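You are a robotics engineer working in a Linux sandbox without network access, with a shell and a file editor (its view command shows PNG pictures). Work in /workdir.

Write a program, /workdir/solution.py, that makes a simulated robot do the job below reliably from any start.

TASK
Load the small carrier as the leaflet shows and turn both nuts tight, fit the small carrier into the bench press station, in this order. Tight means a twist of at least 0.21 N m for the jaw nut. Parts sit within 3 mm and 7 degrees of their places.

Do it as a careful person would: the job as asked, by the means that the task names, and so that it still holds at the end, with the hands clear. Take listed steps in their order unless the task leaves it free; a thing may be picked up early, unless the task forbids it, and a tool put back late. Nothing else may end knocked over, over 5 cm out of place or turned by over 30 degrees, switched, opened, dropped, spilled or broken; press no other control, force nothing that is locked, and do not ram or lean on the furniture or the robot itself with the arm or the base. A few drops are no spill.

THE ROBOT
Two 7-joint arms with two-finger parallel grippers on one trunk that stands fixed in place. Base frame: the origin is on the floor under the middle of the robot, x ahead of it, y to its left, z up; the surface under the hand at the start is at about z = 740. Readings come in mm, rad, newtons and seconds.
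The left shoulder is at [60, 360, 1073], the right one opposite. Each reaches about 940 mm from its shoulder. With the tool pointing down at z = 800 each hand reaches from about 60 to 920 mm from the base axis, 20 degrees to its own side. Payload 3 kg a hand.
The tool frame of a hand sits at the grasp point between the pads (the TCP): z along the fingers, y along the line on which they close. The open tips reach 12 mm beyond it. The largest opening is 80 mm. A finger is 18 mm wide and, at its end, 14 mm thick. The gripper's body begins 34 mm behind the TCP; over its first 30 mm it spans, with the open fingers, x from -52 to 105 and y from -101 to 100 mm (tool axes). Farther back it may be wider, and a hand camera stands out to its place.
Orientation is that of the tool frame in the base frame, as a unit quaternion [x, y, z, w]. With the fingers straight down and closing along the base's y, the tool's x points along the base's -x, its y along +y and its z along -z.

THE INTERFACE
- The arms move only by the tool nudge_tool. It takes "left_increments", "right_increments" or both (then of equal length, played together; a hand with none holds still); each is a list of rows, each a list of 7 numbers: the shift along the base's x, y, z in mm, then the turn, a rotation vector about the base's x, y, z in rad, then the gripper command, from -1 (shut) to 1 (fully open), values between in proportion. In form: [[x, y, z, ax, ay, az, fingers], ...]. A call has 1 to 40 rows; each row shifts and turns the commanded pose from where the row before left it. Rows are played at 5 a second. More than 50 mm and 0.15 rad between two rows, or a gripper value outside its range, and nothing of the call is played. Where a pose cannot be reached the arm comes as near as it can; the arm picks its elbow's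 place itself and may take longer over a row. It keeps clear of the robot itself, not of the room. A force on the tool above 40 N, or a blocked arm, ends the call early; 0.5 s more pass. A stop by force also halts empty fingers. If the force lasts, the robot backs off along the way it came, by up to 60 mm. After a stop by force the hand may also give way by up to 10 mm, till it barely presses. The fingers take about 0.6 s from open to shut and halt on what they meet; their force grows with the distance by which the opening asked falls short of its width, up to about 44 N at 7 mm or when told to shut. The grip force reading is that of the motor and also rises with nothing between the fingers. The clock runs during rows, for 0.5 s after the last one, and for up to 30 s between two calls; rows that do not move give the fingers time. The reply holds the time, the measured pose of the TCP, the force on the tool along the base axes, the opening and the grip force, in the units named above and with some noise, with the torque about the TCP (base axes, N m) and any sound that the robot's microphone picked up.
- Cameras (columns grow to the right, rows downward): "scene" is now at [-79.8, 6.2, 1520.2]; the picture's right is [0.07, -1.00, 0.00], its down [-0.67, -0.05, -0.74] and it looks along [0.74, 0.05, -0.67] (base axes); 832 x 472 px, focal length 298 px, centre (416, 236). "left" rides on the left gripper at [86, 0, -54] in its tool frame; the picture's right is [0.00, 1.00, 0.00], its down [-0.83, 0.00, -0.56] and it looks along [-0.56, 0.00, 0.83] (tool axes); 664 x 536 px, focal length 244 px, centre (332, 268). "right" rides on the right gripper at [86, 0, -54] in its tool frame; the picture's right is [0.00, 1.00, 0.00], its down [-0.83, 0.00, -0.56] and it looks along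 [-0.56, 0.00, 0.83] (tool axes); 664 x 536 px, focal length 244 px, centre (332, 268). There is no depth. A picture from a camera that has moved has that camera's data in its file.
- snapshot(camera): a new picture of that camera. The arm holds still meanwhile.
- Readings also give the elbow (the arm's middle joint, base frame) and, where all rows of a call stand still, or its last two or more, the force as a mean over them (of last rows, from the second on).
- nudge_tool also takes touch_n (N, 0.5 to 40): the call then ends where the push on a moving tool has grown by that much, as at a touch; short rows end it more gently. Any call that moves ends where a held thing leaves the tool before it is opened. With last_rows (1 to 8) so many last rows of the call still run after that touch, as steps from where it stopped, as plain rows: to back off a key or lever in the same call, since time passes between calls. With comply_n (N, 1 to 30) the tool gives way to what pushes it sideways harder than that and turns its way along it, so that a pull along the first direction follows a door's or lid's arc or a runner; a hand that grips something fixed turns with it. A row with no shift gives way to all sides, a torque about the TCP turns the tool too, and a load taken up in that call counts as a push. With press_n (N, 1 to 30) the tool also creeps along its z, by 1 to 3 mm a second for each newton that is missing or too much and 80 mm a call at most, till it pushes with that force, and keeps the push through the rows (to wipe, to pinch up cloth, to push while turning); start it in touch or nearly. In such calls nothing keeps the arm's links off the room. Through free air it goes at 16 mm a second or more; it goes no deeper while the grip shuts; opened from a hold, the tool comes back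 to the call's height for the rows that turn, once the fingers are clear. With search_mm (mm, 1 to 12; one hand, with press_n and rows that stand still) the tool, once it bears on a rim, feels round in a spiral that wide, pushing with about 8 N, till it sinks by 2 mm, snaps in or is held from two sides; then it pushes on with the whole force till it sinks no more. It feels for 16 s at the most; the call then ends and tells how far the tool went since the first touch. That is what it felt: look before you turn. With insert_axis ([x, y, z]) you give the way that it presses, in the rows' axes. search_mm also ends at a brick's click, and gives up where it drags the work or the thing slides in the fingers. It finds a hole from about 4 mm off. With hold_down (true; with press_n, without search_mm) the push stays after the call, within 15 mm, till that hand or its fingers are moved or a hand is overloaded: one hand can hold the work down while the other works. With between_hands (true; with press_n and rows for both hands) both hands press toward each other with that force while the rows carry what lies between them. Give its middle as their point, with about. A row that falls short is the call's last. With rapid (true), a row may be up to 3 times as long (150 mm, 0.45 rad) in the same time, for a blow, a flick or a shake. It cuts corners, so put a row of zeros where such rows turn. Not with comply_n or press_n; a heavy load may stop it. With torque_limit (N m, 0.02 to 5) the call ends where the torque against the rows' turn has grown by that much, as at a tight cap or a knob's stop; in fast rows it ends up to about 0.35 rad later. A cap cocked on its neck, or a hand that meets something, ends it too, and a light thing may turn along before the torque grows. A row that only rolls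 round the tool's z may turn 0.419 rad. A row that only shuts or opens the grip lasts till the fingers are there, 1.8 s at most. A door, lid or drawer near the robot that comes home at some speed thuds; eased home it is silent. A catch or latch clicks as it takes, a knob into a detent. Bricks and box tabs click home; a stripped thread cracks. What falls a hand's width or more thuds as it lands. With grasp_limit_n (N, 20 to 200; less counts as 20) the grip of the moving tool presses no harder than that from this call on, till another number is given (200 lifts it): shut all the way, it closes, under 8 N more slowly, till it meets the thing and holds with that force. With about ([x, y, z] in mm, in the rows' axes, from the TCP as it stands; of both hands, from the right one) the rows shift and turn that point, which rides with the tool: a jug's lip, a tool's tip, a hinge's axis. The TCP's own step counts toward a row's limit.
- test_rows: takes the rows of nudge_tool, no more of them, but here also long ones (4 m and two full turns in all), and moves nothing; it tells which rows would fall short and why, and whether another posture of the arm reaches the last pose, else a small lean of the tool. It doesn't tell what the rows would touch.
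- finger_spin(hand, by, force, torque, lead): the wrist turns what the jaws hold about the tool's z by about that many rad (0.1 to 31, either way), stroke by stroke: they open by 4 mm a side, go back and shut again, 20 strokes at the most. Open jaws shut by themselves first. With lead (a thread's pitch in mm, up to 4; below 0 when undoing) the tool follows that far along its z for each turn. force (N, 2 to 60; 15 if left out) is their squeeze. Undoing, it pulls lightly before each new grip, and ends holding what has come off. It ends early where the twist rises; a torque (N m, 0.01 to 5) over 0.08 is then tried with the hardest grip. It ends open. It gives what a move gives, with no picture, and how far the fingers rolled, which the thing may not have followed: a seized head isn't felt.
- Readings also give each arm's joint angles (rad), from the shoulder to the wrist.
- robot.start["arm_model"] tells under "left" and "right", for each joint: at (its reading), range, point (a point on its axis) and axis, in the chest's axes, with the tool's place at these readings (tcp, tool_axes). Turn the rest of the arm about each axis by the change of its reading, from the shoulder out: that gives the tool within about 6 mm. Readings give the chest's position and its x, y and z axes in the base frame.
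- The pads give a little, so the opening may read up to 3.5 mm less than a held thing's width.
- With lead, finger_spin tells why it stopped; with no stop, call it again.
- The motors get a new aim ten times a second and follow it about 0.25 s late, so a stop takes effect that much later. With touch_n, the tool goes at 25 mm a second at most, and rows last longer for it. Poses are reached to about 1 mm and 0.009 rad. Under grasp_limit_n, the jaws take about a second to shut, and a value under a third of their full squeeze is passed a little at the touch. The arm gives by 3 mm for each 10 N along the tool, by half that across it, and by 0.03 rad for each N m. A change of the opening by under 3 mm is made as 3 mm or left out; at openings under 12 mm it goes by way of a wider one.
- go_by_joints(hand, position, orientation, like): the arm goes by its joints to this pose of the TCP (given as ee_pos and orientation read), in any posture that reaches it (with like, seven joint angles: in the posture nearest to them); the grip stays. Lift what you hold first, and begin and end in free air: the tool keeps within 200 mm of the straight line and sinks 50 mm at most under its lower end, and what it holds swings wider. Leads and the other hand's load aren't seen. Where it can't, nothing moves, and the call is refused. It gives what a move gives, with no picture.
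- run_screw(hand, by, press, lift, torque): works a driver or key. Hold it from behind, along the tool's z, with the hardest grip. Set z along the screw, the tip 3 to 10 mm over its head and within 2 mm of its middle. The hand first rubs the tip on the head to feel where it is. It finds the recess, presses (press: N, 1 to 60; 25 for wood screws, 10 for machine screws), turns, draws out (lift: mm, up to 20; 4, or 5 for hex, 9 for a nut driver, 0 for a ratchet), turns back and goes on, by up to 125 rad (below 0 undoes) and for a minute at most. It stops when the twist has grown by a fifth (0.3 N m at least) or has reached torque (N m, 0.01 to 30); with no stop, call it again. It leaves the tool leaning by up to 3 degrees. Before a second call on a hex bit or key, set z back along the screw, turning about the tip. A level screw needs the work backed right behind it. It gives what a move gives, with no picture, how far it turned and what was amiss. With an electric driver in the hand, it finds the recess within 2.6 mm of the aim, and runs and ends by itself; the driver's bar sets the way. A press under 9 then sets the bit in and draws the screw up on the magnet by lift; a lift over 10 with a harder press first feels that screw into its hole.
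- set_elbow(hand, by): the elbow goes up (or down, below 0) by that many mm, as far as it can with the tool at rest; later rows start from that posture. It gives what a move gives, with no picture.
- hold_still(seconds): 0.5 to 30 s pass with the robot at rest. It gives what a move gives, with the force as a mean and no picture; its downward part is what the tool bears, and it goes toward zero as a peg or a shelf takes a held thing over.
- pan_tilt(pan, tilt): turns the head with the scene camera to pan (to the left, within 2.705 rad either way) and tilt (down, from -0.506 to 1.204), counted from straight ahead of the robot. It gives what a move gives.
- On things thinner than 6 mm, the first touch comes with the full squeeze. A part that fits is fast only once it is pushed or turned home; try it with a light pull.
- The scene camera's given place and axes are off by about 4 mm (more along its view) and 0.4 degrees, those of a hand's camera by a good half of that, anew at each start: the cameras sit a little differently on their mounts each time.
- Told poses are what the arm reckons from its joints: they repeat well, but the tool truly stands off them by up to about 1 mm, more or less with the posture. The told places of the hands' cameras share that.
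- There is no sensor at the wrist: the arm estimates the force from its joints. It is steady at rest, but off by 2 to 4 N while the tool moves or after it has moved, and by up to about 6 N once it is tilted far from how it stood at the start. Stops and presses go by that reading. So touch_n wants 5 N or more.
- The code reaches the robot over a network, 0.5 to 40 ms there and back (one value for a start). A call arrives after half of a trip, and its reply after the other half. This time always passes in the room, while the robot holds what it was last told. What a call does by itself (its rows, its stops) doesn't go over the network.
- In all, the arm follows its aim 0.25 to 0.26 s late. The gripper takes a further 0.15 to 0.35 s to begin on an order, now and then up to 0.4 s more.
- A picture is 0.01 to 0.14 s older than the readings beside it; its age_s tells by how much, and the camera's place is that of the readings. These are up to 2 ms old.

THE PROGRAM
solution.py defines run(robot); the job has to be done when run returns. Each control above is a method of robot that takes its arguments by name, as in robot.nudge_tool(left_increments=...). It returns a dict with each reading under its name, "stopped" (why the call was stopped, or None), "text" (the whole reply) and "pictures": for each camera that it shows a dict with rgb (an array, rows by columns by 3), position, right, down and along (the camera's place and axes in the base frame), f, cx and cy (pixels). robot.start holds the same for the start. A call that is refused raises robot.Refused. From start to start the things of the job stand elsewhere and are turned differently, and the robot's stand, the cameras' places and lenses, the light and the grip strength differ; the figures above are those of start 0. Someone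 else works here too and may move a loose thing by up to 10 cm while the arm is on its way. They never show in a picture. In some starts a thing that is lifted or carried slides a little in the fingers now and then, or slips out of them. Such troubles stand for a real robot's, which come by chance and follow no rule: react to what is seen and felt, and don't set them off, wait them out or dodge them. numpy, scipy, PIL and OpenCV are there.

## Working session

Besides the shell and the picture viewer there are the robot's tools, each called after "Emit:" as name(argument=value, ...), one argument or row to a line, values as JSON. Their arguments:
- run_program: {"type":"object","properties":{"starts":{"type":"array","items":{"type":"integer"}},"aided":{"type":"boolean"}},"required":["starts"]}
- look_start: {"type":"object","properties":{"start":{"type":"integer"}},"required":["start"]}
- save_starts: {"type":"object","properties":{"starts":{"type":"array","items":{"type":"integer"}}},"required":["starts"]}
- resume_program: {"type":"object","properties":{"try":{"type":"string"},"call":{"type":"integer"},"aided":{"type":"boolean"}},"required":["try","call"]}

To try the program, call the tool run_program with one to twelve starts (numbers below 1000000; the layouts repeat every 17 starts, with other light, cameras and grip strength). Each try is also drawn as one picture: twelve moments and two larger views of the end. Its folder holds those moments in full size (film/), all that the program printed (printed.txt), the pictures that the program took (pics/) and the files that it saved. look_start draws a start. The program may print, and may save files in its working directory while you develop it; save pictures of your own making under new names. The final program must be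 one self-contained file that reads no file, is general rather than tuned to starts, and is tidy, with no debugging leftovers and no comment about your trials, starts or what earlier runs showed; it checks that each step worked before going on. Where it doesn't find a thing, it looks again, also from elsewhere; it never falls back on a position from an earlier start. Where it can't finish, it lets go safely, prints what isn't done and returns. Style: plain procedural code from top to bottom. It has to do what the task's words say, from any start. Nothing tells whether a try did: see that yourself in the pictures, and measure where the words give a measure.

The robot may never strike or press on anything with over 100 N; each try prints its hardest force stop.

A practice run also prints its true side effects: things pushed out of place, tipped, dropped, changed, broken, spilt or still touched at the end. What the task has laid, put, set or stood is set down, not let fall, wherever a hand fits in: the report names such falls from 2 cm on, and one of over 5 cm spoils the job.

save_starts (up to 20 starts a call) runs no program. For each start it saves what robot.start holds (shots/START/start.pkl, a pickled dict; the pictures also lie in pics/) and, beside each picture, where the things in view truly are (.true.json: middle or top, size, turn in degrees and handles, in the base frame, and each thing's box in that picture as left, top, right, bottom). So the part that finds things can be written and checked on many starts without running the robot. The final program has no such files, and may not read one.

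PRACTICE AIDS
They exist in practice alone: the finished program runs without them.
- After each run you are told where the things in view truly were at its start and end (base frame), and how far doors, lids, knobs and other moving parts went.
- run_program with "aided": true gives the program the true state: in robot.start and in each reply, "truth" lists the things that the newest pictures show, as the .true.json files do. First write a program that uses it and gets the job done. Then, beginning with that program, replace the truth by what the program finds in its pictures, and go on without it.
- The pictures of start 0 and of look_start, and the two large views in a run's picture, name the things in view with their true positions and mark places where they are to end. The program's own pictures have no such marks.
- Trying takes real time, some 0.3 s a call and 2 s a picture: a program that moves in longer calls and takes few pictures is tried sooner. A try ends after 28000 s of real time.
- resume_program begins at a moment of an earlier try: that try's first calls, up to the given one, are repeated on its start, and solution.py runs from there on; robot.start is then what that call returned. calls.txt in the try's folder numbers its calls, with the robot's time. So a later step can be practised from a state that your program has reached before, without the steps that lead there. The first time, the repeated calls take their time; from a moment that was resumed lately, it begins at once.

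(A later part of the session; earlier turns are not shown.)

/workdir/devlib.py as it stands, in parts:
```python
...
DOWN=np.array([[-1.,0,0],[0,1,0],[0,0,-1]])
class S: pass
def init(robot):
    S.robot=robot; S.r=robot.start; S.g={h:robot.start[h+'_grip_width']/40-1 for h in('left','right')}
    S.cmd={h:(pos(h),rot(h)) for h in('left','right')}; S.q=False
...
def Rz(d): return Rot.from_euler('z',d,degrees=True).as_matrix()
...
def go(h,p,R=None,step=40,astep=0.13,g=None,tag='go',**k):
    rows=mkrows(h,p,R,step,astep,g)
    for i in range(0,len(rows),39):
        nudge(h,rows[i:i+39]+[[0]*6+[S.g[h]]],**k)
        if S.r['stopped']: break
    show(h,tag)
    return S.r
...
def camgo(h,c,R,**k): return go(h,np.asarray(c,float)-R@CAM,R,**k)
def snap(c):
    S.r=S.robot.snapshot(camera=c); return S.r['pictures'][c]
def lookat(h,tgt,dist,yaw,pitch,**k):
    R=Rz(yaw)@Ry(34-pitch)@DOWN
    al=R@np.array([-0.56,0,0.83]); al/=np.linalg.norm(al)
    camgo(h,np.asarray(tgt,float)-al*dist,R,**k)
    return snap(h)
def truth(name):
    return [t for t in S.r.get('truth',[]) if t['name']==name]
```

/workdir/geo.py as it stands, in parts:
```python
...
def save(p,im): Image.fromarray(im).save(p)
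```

View /workdir/pics/f1.png

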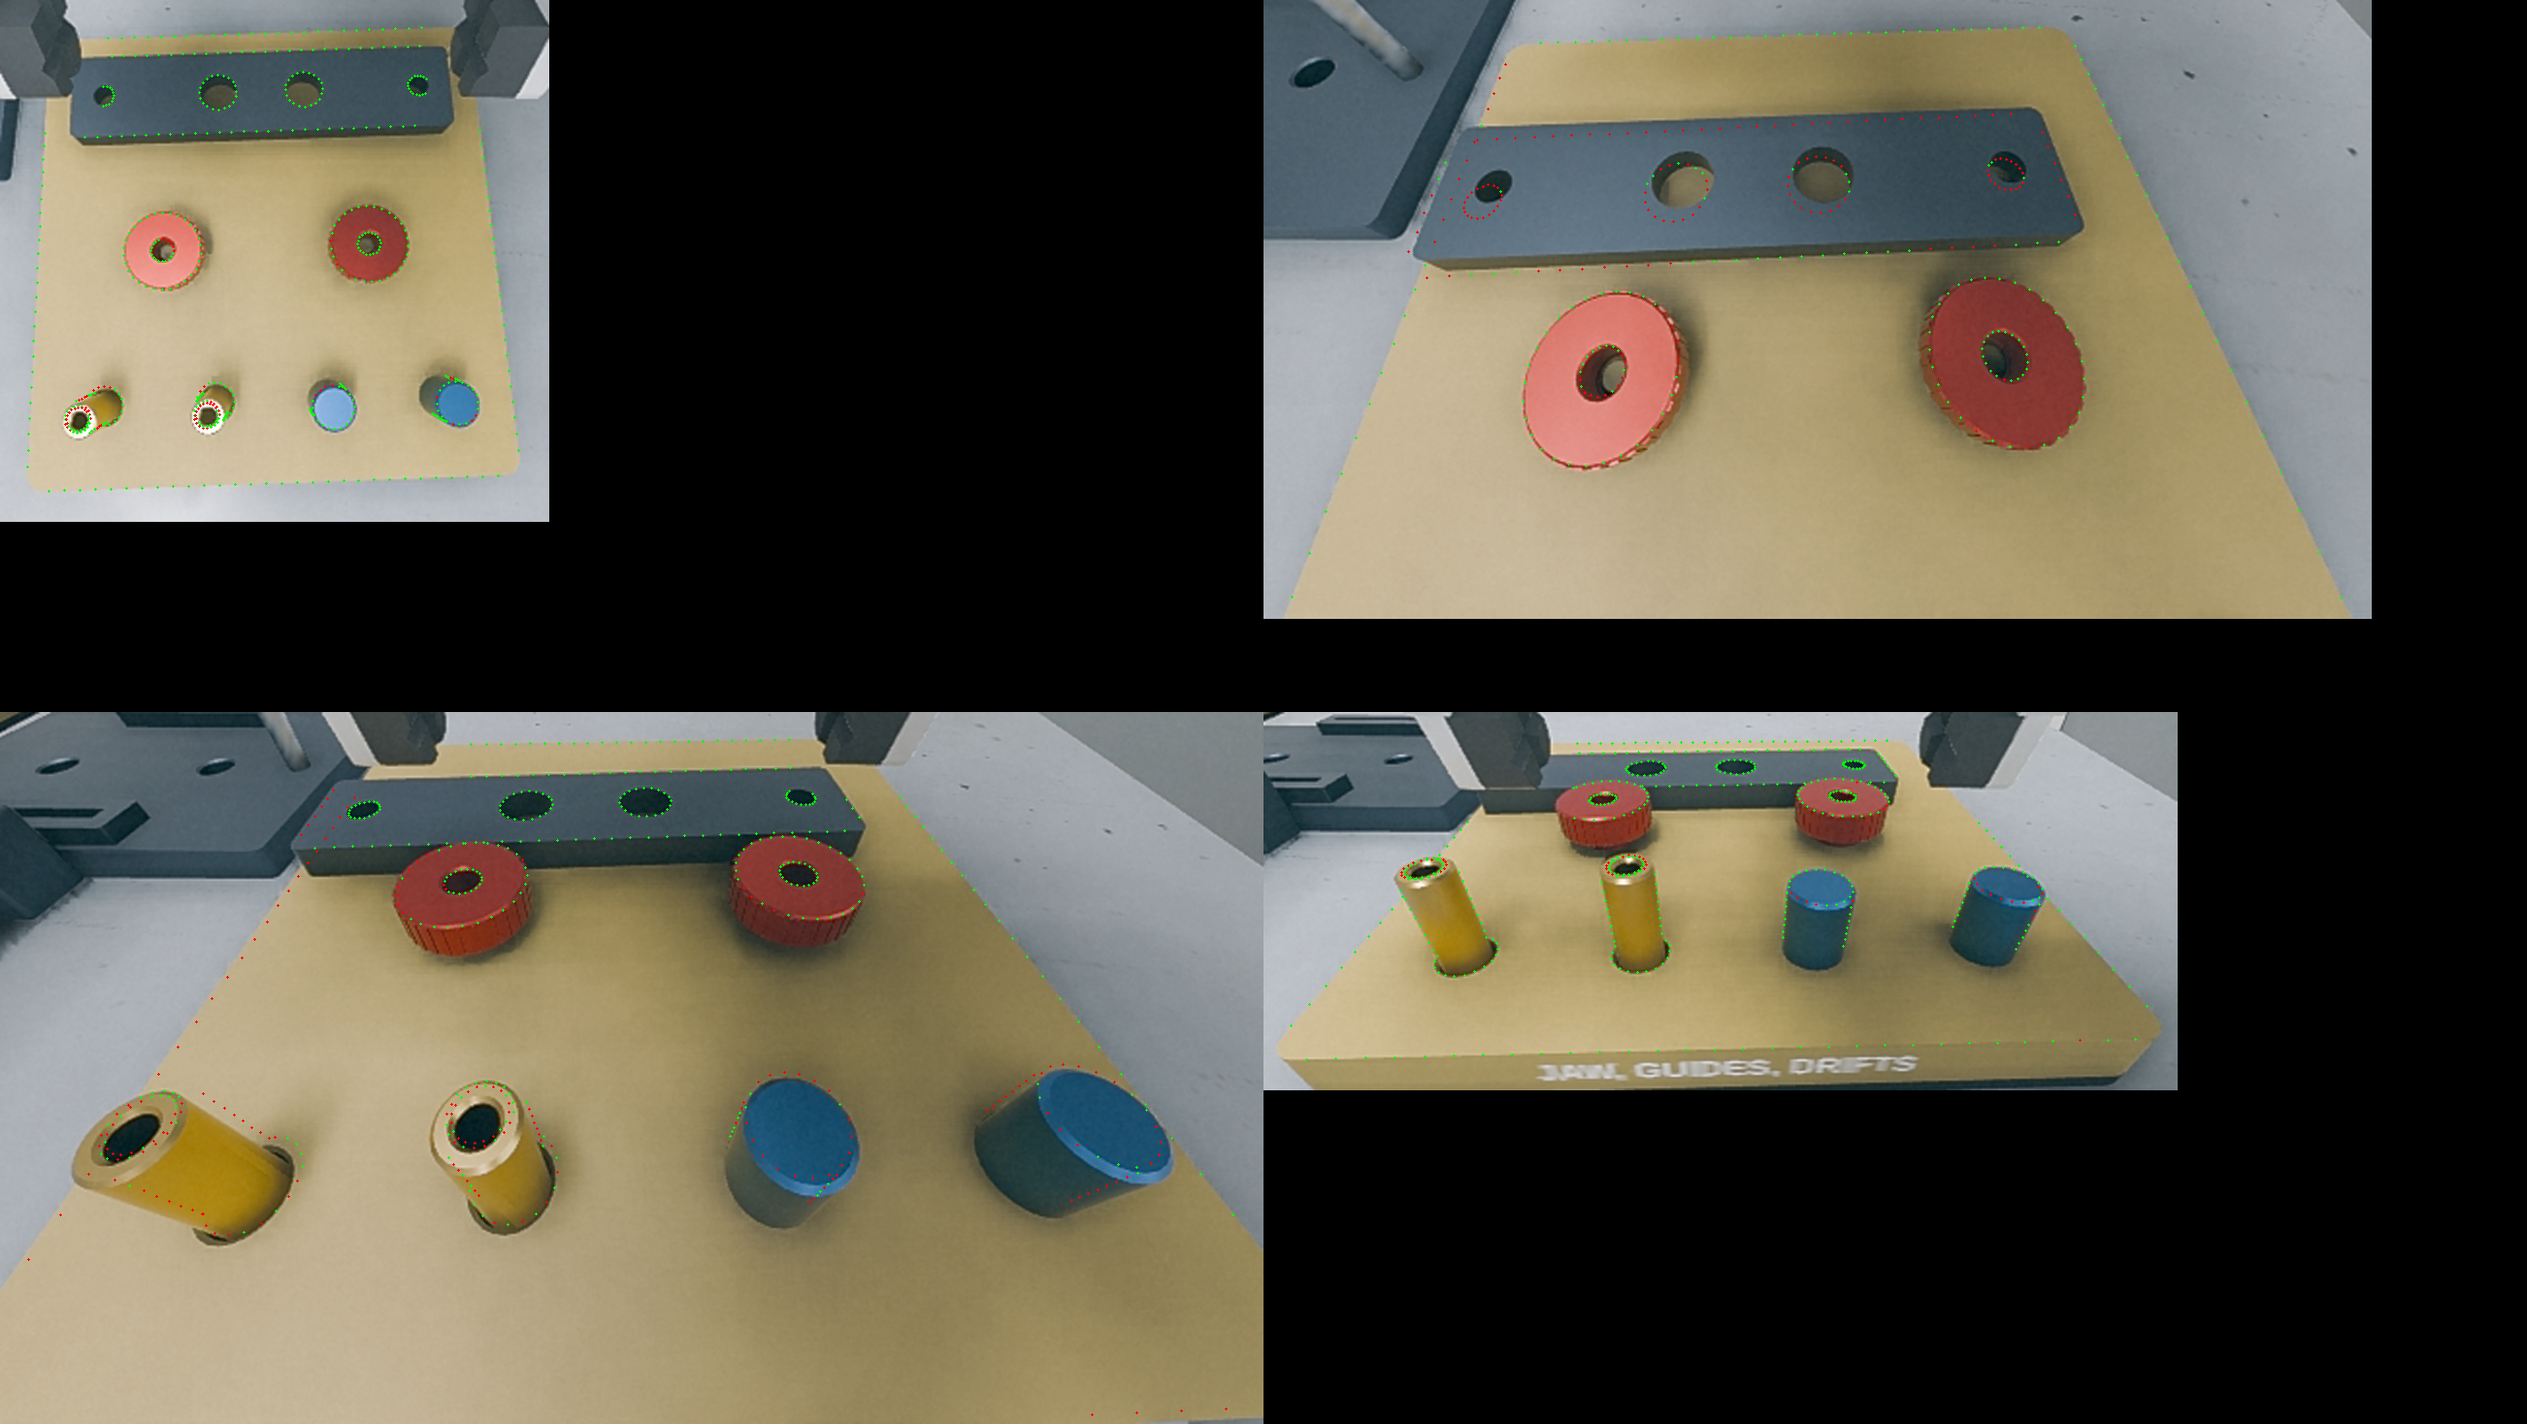

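View /workdir/pics/o2.png

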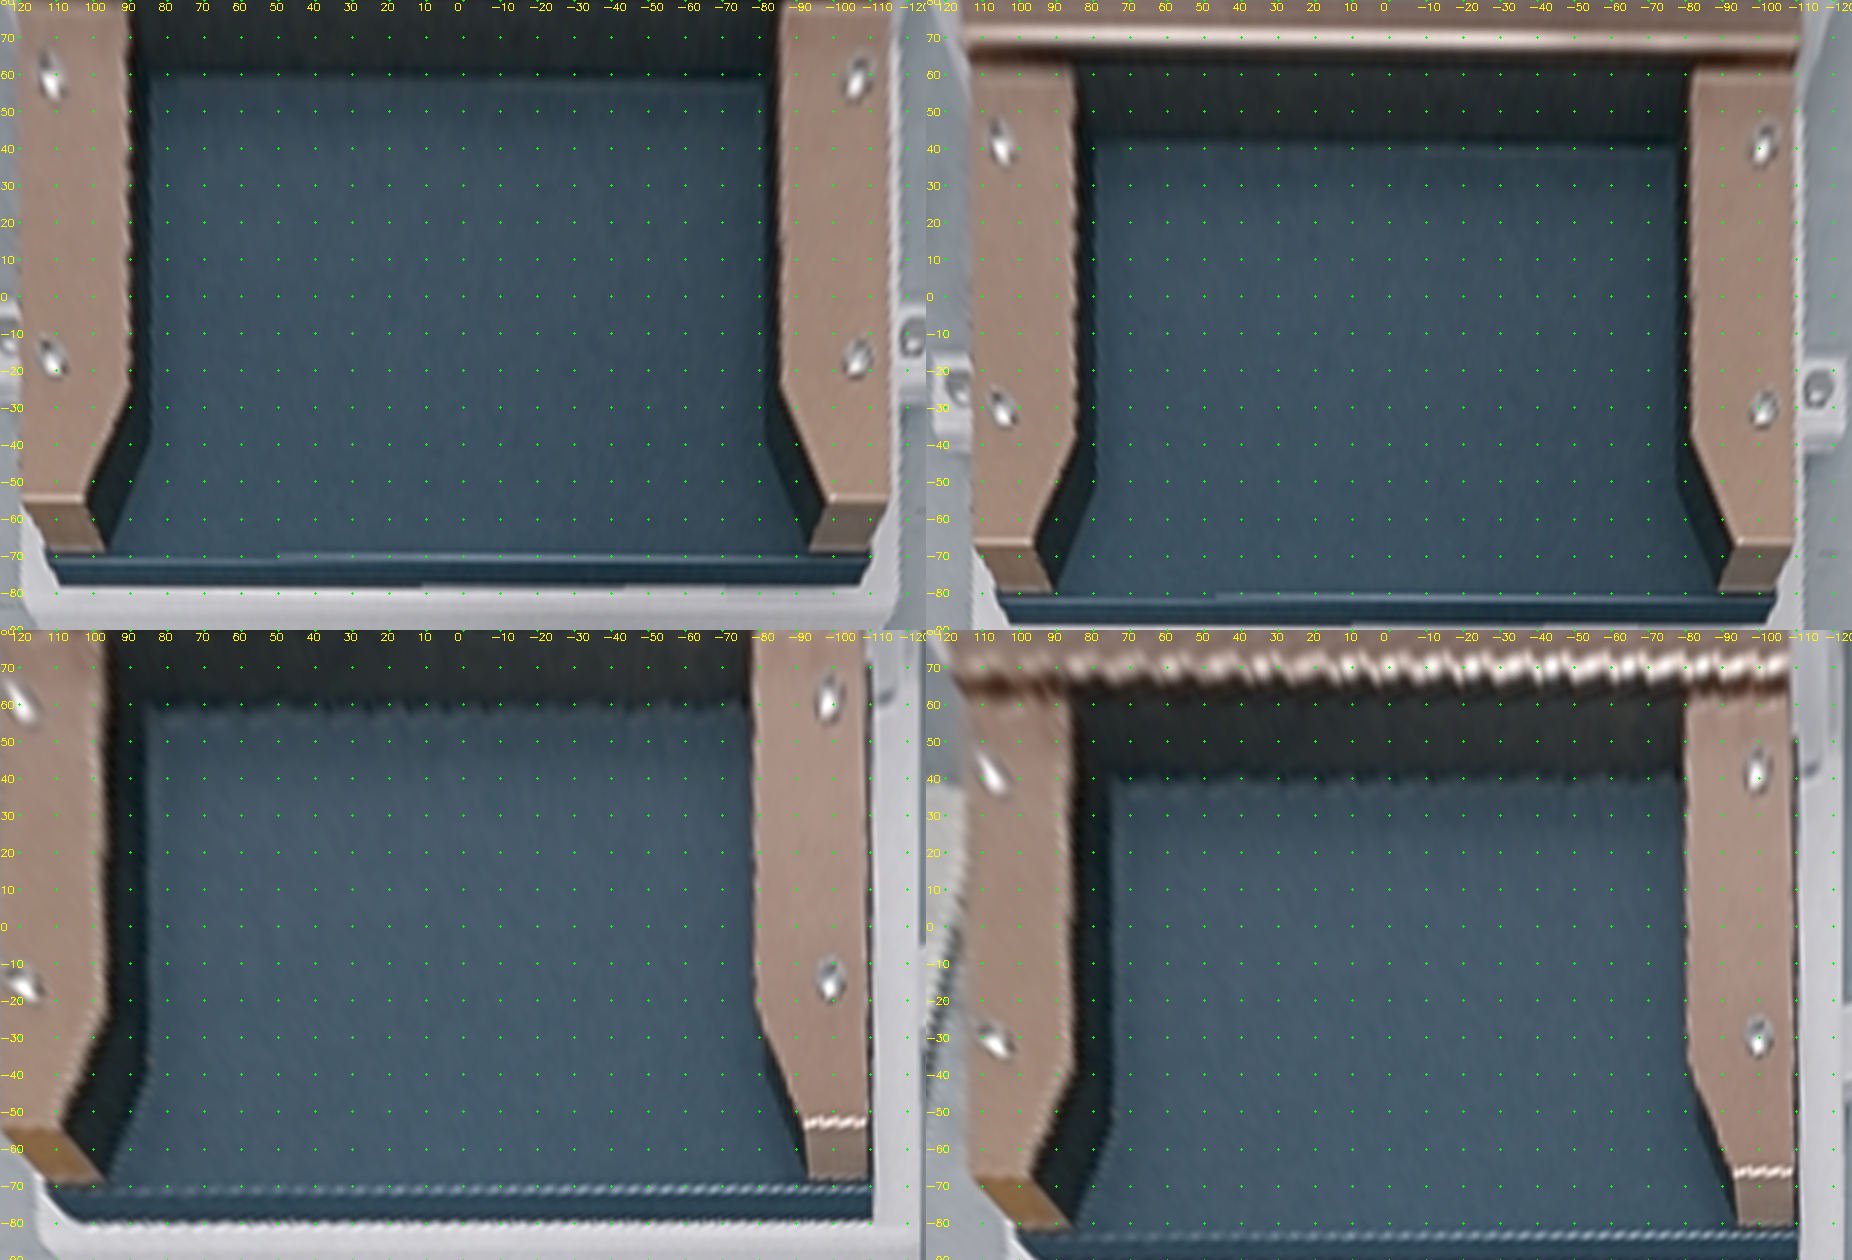

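```bash
cd /workdir; sed -i "s#S.g={h:robot.start\[h+'_grip_width'\]/40-1 for#S.g={h:min(1,robot.start[h+'_grip_width']/40-1) for#" devlib.py
sed -i "s#^def snap(c):#def snap(c):\n    S.robot.hold_still(seconds=0.5)#" devlib.py
cat > e5.py <<'E'
def run(robot):
    init(robot); S.q=True
    T=robot.start['truth']
    t=truth('small carrier')[0]; a=t['yaw']+90
    C=np.array(t['centre'])+Rz(a)@[49.5,0,0]; C[2]=752
    np.save('C.npy',np.r_[C,a])
    go('right',[500,-350,1050])
    for dist,yaw,pitch in ((230,0,34),(200,0,50),(230,-60,20),(220,-90,45),(230,-135,30),(230,-180,34),(230,-90,10),(230,0,10),(230,60,34)):
        lookat('left',C,dist,yaw,pitch)
    go('left',[600,400,1000],DOWN)
    C[1]-=10
    for dist,yaw,pitch in ((240,30,40),(200,30,50),(240,0,40),(240,70,38),(260,-30,42)):
        lookat('right',C,dist,yaw,pitch)
E
cat devlib.py e5.py > solution.py
```

```text
(no output)
```

Emit:
run_program(
  starts=[1,3,4,12,13,14],
  aided=true,
)

```text
start 1: the program ran to its end; ended at 54 s after 44 calls; force stops 0; side effects: none; picture: runs/007_start1/film.png
truly, at the start (base frame, mm): small carrier middle [653.0, 122.0, 789.0], turned -89.0 degrees; carrier dowel middle [652.0, 483.0, 757.0], turned -105.0 degrees; side plate middle [703.0, 444.0, 767.0], turned -105.0 degrees; carrier dowel middle [640.0, 440.0, 757.0], turned -105.0 degrees; side plate middle [678.0, 347.0, 767.0], turned -105.0 degrees; nylon pad middle [777.0, 309.0, 758.0], turned -105.0 degrees; finned head middle [808.0, 429.0, 781.0], turned -105.0 degrees; clamp jaw middle [769.0, -145.0, 763.0], turned -107.0 degrees; short guide middle [667.0, -44.0, 764.0], turned -107.0 degrees; guide drift middle [641.0, -128.0, 761.0], turned -107.0 degrees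; short guide middle [654.0, -86.0, 764.0], turned -107.0 degrees; guide drift middle [628.0, -170.0, 761.0], turned -107.0 degrees; jaw nut middle [717.0, -87.0, 765.0], turned -107.0 degrees; jaw nut middle [693.0, -163.0, 765.0], turned -107.0 degrees; bench press station top [910.0, 90.0, 770.0], turned -90.0 degrees; jaw board middle [710.0, -127.0, 752.0], turned -107.0 degrees
truly, at the end (base frame, mm): small carrier middle [653.0, 122.0, 789.0], turned -89.0 degrees; side plate middle [703.0, 444.0, 767.0], turned -105.0 degrees; side plate middle [678.0, 347.0, 767.0], turned -105.0 degrees; nylon pad middle [777.0, 309.0, 758.0], turned -105.0 degrees; finned head middle [808.0, 429.0, 781.0], turned -105.0 degrees; clamp jaw middle [769.0, -145.0, 763.0], turned -107.0 degrees; short guide middle [667.0, -44.0, 764.0], turned -107.0 degrees; guide drift middle [641.0, -128.0, 761.0], turned -107.0 degrees; short guide middle [654.0, -86.0, 764.0], turned -107.0 degrees; guide drift middle [628.0, -170.0, 761.0], turned -107.0 degrees; jaw nut middle [717.0, -87.0, 765.0], turned -107.0 degrees; jaw nut middle [693.0, -163.0, 765.0], turned -107.0 degrees; bench press station top [910.0, 90.0, 770.0], turned -90.0 degrees; head board middle [734.0, 384.0, 747.0], turned -105.0 degrees; jaw board middle [710.0, -127.0, 752.0], turned -107.0 degrees; carrier leaflet middle [1004.0, 497.0, 873.0], turned -90.0 degrees

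start 3: the program ran to its end; ended at 54 s after 44 calls; force stops 0; side effects: none; picture: runs/007_start3/film.png
truly, at the start (base frame, mm): small carrier middle [668.0, 92.0, 789.0], turned -86.0 degrees; carrier dowel middle [648.0, 437.0, 757.0], turned -98.0 degrees; side plate middle [705.0, 405.0, 767.0], turned -98.0 degrees; carrier dowel middle [642.0, 393.0, 757.0], turned -98.0 degrees; side plate middle [691.0, 305.0, 767.0], turned -98.0 degrees; nylon pad middle [794.0, 280.0, 758.0], turned -98.0 degrees; finned head middle [810.0, 402.0, 781.0], turned -98.0 degrees; clamp jaw middle [743.0, -135.0, 763.0], turned -98.0 degrees; short guide middle [626.0, -52.0, 764.0], turned -98.0 degrees; guide drift middle [614.0, -139.0, 761.0], turned -98.0 degrees; short guide middle [620.0, -95.0, 764.0], turned -98.0 degrees; guide drift middle [608.0, -182.0, 761.0], turned -98.0 degrees; jaw nut middle [682.0, -86.0, 765.0], turned -98.0 degrees; jaw nut middle [671.0, -165.0, 765.0], turned -98.0 degrees; bench press station top [910.0, 90.0, 770.0], turned -90.0 degrees; jaw board middle [681.0, -126.0, 752.0], turned -98.0 degrees
truly, at the end (base frame, mm): small carrier middle [668.0, 92.0, 789.0], turned -86.0 degrees; side plate middle [705.0, 405.0, 767.0], turned -98.0 degrees; side plate middle [691.0, 305.0, 767.0], turned -98.0 degrees; nylon pad middle [794.0, 280.0, 758.0], turned -98.0 degrees; finned head middle [810.0, 402.0, 781.0], turned -98.0 degrees; clamp jaw middle [743.0, -135.0, 763.0], turned -98.0 degrees; short guide middle [626.0, -52.0, 764.0], turned -98.0 degrees; guide drift middle [614.0, -139.0, 761.0], turned -98.0 degrees; short guide middle [620.0, -95.0, 764.0], turned -98.0 degrees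; guide drift middle [608.0, -182.0, 761.0], turned -98.0 degrees; jaw nut middle [682.0, -86.0, 765.0], turned -98.0 degrees; jaw nut middle [671.0, -165.0, 765.0], turned -98.0 degrees; bench press station top [910.0, 90.0, 770.0], turned -90.0 degrees; head board middle [743.0, 349.0, 747.0], turned -98.0 degrees; jaw board middle [681.0, -126.0, 752.0], turned -98.0 degrees

start 4: the program ran to its end; ended at 55 s after 44 calls; force stops 0; side effects: none; picture: runs/007_start4/film.png
truly, at the start (base frame, mm): small carrier middle [673.0, 50.0, 789.0], turned -93.0 degrees; carrier dowel middle [595.0, 427.0, 757.0], turned -99.0 degrees; side plate middle [651.0, 393.0, 767.0], turned -99.0 degrees; carrier dowel middle [588.0, 382.0, 757.0], turned -99.0 degrees; side plate middle [635.0, 294.0, 767.0], turned -99.0 degrees; nylon pad middle [737.0, 265.0, 758.0], turned -99.0 degrees; finned head middle [756.0, 388.0, 781.0], turned -99.0 degrees; clamp jaw middle [736.0, -151.0, 763.0], turned -92.0 degrees; short guide middle [611.0, -80.0, 764.0], turned -92.0 degrees; guide drift middle [608.0, -168.0, 761.0], turned -92.0 degrees; short guide middle [610.0, -124.0, 764.0], turned -92.0 degrees; guide drift middle [606.0, -212.0, 761.0], turned -92.0 degrees; jaw nut middle [670.0, -108.0, 765.0], turned -92.0 degrees; jaw nut middle [667.0, -188.0, 765.0], turned -92.0 degrees; bench press station top [910.0, 90.0, 770.0], turned -90.0 degrees; jaw board middle [674.0, -148.0, 752.0], turned -92.0 degrees
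truly, at the end (base frame, mm): small carrier middle [673.0, 50.0, 789.0], turned -93.0 degrees; side plate middle [651.0, 393.0, 767.0], turned -99.0 degrees; carrier dowel middle [588.0, 382.0, 757.0], turned -99.0 degrees; side plate middle [635.0, 294.0, 767.0], turned -99.0 degrees; nylon pad middle [737.0, 265.0, 758.0], turned -99.0 degrees; finned head middle [756.0, 388.0, 781.0], turned -99.0 degrees; clamp jaw middle [736.0, -151.0, 763.0], turned -92.0 degrees; short guide middle [611.0, -80.0, 764.0], turned -92.0 degrees; guide drift middle [608.0, -168.0, 761.0], turned -92.0 degrees; short guide middle [610.0, -124.0, 764.0], turned -92.0 degrees; guide drift middle [606.0, -212.0, 761.0], turned -92.0 degrees; jaw nut middle [670.0, -108.0, 765.0], turned -92.0 degrees; jaw nut middle [667.0, -188.0, 765.0], turned -92.0 degrees; jaw board middle [674.0, -148.0, 752.0], turned -92.0 degrees; head board middle [687.0, 336.0, 747.0], turned -99.0 degrees; carrier leaflet middle [981.0, 514.0, 873.0], turned -90.0 degrees

start 12: the program ran to its end; ended at 55 s after 44 calls; force stops 0; side effects: none; picture: runs/007_start12/film.png
truly, at the start (base frame, mm): small carrier middle [671.0, 99.0, 789.0], turned -103.0 degrees; carrier dowel middle [620.0, 417.0, 757.0], turned -81.0 degrees; side plate middle [684.0, 402.0, 767.0], turned -81.0 degrees; carrier dowel middle [627.0, 373.0, 757.0], turned -81.0 degrees; side plate middle [698.0, 303.0, 767.0], turned -81.0 degrees; nylon pad middle [804.0, 307.0, 758.0], turned -81.0 degrees; finned head middle [786.0, 429.0, 781.0], turned -81.0 degrees; clamp jaw middle [746.0, -119.0, 763.0], turned -83.0 degrees; short guide middle [612.0, -69.0, 764.0], turned -83.0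 degrees; guide drift middle [623.0, -156.0, 761.0], turned -83.0 degrees; short guide middle [617.0, -112.0, 764.0], turned -83.0 degrees; guide drift middle [628.0, -200.0, 761.0], turned -83.0 degrees; jaw nut middle [675.0, -87.0, 765.0], turned -83.0 degrees; jaw nut middle [684.0, -167.0, 765.0], turned -83.0 degrees; bench press station top [910.0, 90.0, 770.0], turned -90.0 degrees; jaw board middle [685.0, -126.0, 752.0], turned -83.0 degrees
truly, at the end (base frame, mm): small carrier middle [671.0, 99.0, 789.0], turned -103.0 degrees; side plate middle [684.0, 402.0, 767.0], turned -81.0 degrees; side plate middle [698.0, 303.0, 767.0], turned -81.0 degrees; nylon pad middle [804.0, 307.0, 758.0], turned -81.0 degrees; finned head middle [786.0, 429.0, 781.0], turned -81.0 degrees; clamp jaw middle [746.0, -119.0, 763.0], turned -83.0 degrees; short guide middle [612.0, -69.0, 764.0], turned -83.0 degrees; guide drift middle [623.0, -156.0, 761.0], turned -83.0 degrees; short guide middle [617.0, -112.0, 764.0], turned -83.0 degrees; guide drift middle [628.0, -200.0, 761.0], turned -83.0 degrees; jaw nut middle [675.0, -87.0, 765.0], turned -83.0 degrees; jaw nut middle [684.0, -167.0, 765.0], turned -83.0 degrees; bench press station top [910.0, 90.0, 770.0], turned -90.0 degrees; head board middle [736.0, 359.0, 747.0], turned -81.0 degrees; jaw board middle [685.0, -126.0, 752.0], turned -83.0 degrees

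start 13: the program ran to its end; ended at 53 s after 44 calls; force stops 0; side effects: none; picture: runs/007_start13/film.png
truly, at the start (base frame, mm): small carrier middle [652.0, 48.0, 789.0], turned -86.0 degrees; carrier dowel middle [588.0, 388.0, 757.0], turned -60.0 degrees; side plate middle [653.0, 396.0, 767.0], turned -60.0 degrees; carrier dowel middle [611.0, 349.0, 757.0], turned -60.0 degrees; side plate middle [702.0, 310.0, 767.0], turned -60.0 degrees; nylon pad middle [800.0, 351.0, 758.0], turned -60.0 degrees; finned head middle [738.0, 459.0, 781.0], turned -60.0 degrees; clamp jaw middle [853.0, -175.0, 763.0], turned -87.0 degrees; short guide middle [723.0, -115.0, 764.0], turned -87.0 degrees; guide drift middle [727.0, -203.0, 761.0], turned -87.0 degrees; short guide middle [725.0, -159.0, 764.0], turned -87.0 degrees; guide drift middle [729.0, -247.0, 761.0], turned -87.0 degrees; jaw nut middle [784.0, -139.0, 765.0], turned -87.0 degrees; jaw nut middle [787.0, -218.0, 765.0], turned -87.0 degrees; bench press station top [910.0, 90.0, 770.0], turned -90.0 degrees; head board middle [717.0, 375.0, 747.0], turned -60.0 degrees
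truly, at the end (base frame, mm): small carrier middle [652.0, 48.0, 789.0], turned -86.0 degrees; side plate middle [653.0, 396.0, 767.0], turned -60.0 degrees; side plate middle [702.0, 310.0, 767.0], turned -60.0 degrees; nylon pad middle [800.0, 351.0, 758.0], turned -60.0 degrees; finned head middle [738.0, 459.0, 781.0], turned -60.0 degrees; clamp jaw middle [853.0, -175.0, 763.0], turned -87.0 degrees; short guide middle [723.0, -115.0, 764.0], turned -87.0 degrees; guide drift middle [727.0, -203.0, 761.0], turned -87.0 degrees; short guide middle [725.0, -159.0, 764.0], turned -87.0 degrees; guide drift middle [729.0, -247.0, 761.0], turned -87.0 degrees; jaw nut middle [784.0, -139.0, 765.0], turned -87.0 degrees; jaw nut middle [787.0, -218.0, 765.0], turned -87.0 degrees; head board middle [717.0, 375.0, 747.0], turned -60.0 degrees; jaw board middle [791.0, -178.0, 752.0], turned -87.0 degrees

start 14: the program ran to its end; ended at 53 s after 44 calls; force stops 0; side effects: none; picture: runs/007_start14/film.png
truly, at the start (base frame, mm): small carrier middle [665.0, 57.0, 789.0], turned -98.0 degrees; carrier dowel middle [612.0, 431.0, 757.0], turned -83.0 degrees; side plate middle [674.0, 413.0, 767.0], turned -83.0 degrees; carrier dowel middle [617.0, 386.0, 757.0], turned -83.0 degrees; side plate middle [686.0, 313.0, 767.0], turned -83.0 degrees; nylon pad middle [791.0, 313.0, 758.0], turned -83.0 degrees; finned head middle [777.0, 437.0, 781.0], turned -83.0 degrees; clamp jaw middle [856.0, -164.0, 763.0], turned -75.0 degrees; short guide middle [716.0, -134.0, 764.0], turned -75.0 degrees; guide drift middle [739.0, -219.0, 761.0], turned -75.0 degrees; short guide middle [727.0, -176.0, 764.0], turned -75.0 degrees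; guide drift middle [751.0, -261.0, 761.0], turned -75.0 degrees; jaw nut middle [781.0, -143.0, 765.0], turned -75.0 degrees; jaw nut middle [802.0, -220.0, 765.0], turned -75.0 degrees; bench press station top [910.0, 90.0, 770.0], turned -90.0 degrees; head board middle [725.0, 368.0, 747.0], turned -83.0 degrees
truly, at the end (base frame, mm): small carrier middle [665.0, 57.0, 789.0], turned -98.0 degrees; side plate middle [674.0, 413.0, 767.0], turned -83.0 degrees; side plate middle [686.0, 313.0, 767.0], turned -83.0 degrees; nylon pad middle [791.0, 313.0, 758.0], turned -83.0 degrees; finned head middle [777.0, 437.0, 781.0], turned -83.0 degrees; clamp jaw middle [856.0, -164.0, 763.0], turned -75.0 degrees; short guide middle [716.0, -134.0, 764.0], turned -75.0 degrees; guide drift middle [739.0, -219.0, 761.0], turned -75.0 degrees; short guide middle [727.0, -176.0, 764.0], turned -75.0 degrees; guide drift middle [751.0, -261.0, 761.0], turned -75.0 degrees; jaw nut middle [781.0, -143.0, 765.0], turned -75.0 degrees; jaw nut middle [802.0, -220.0, 765.0], turned -75.0 degrees; head board middle [725.0, 368.0, 747.0], turned -83.0 degrees; jaw board middle [796.0, -180.0, 752.0], turned -75.0 degrees
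```

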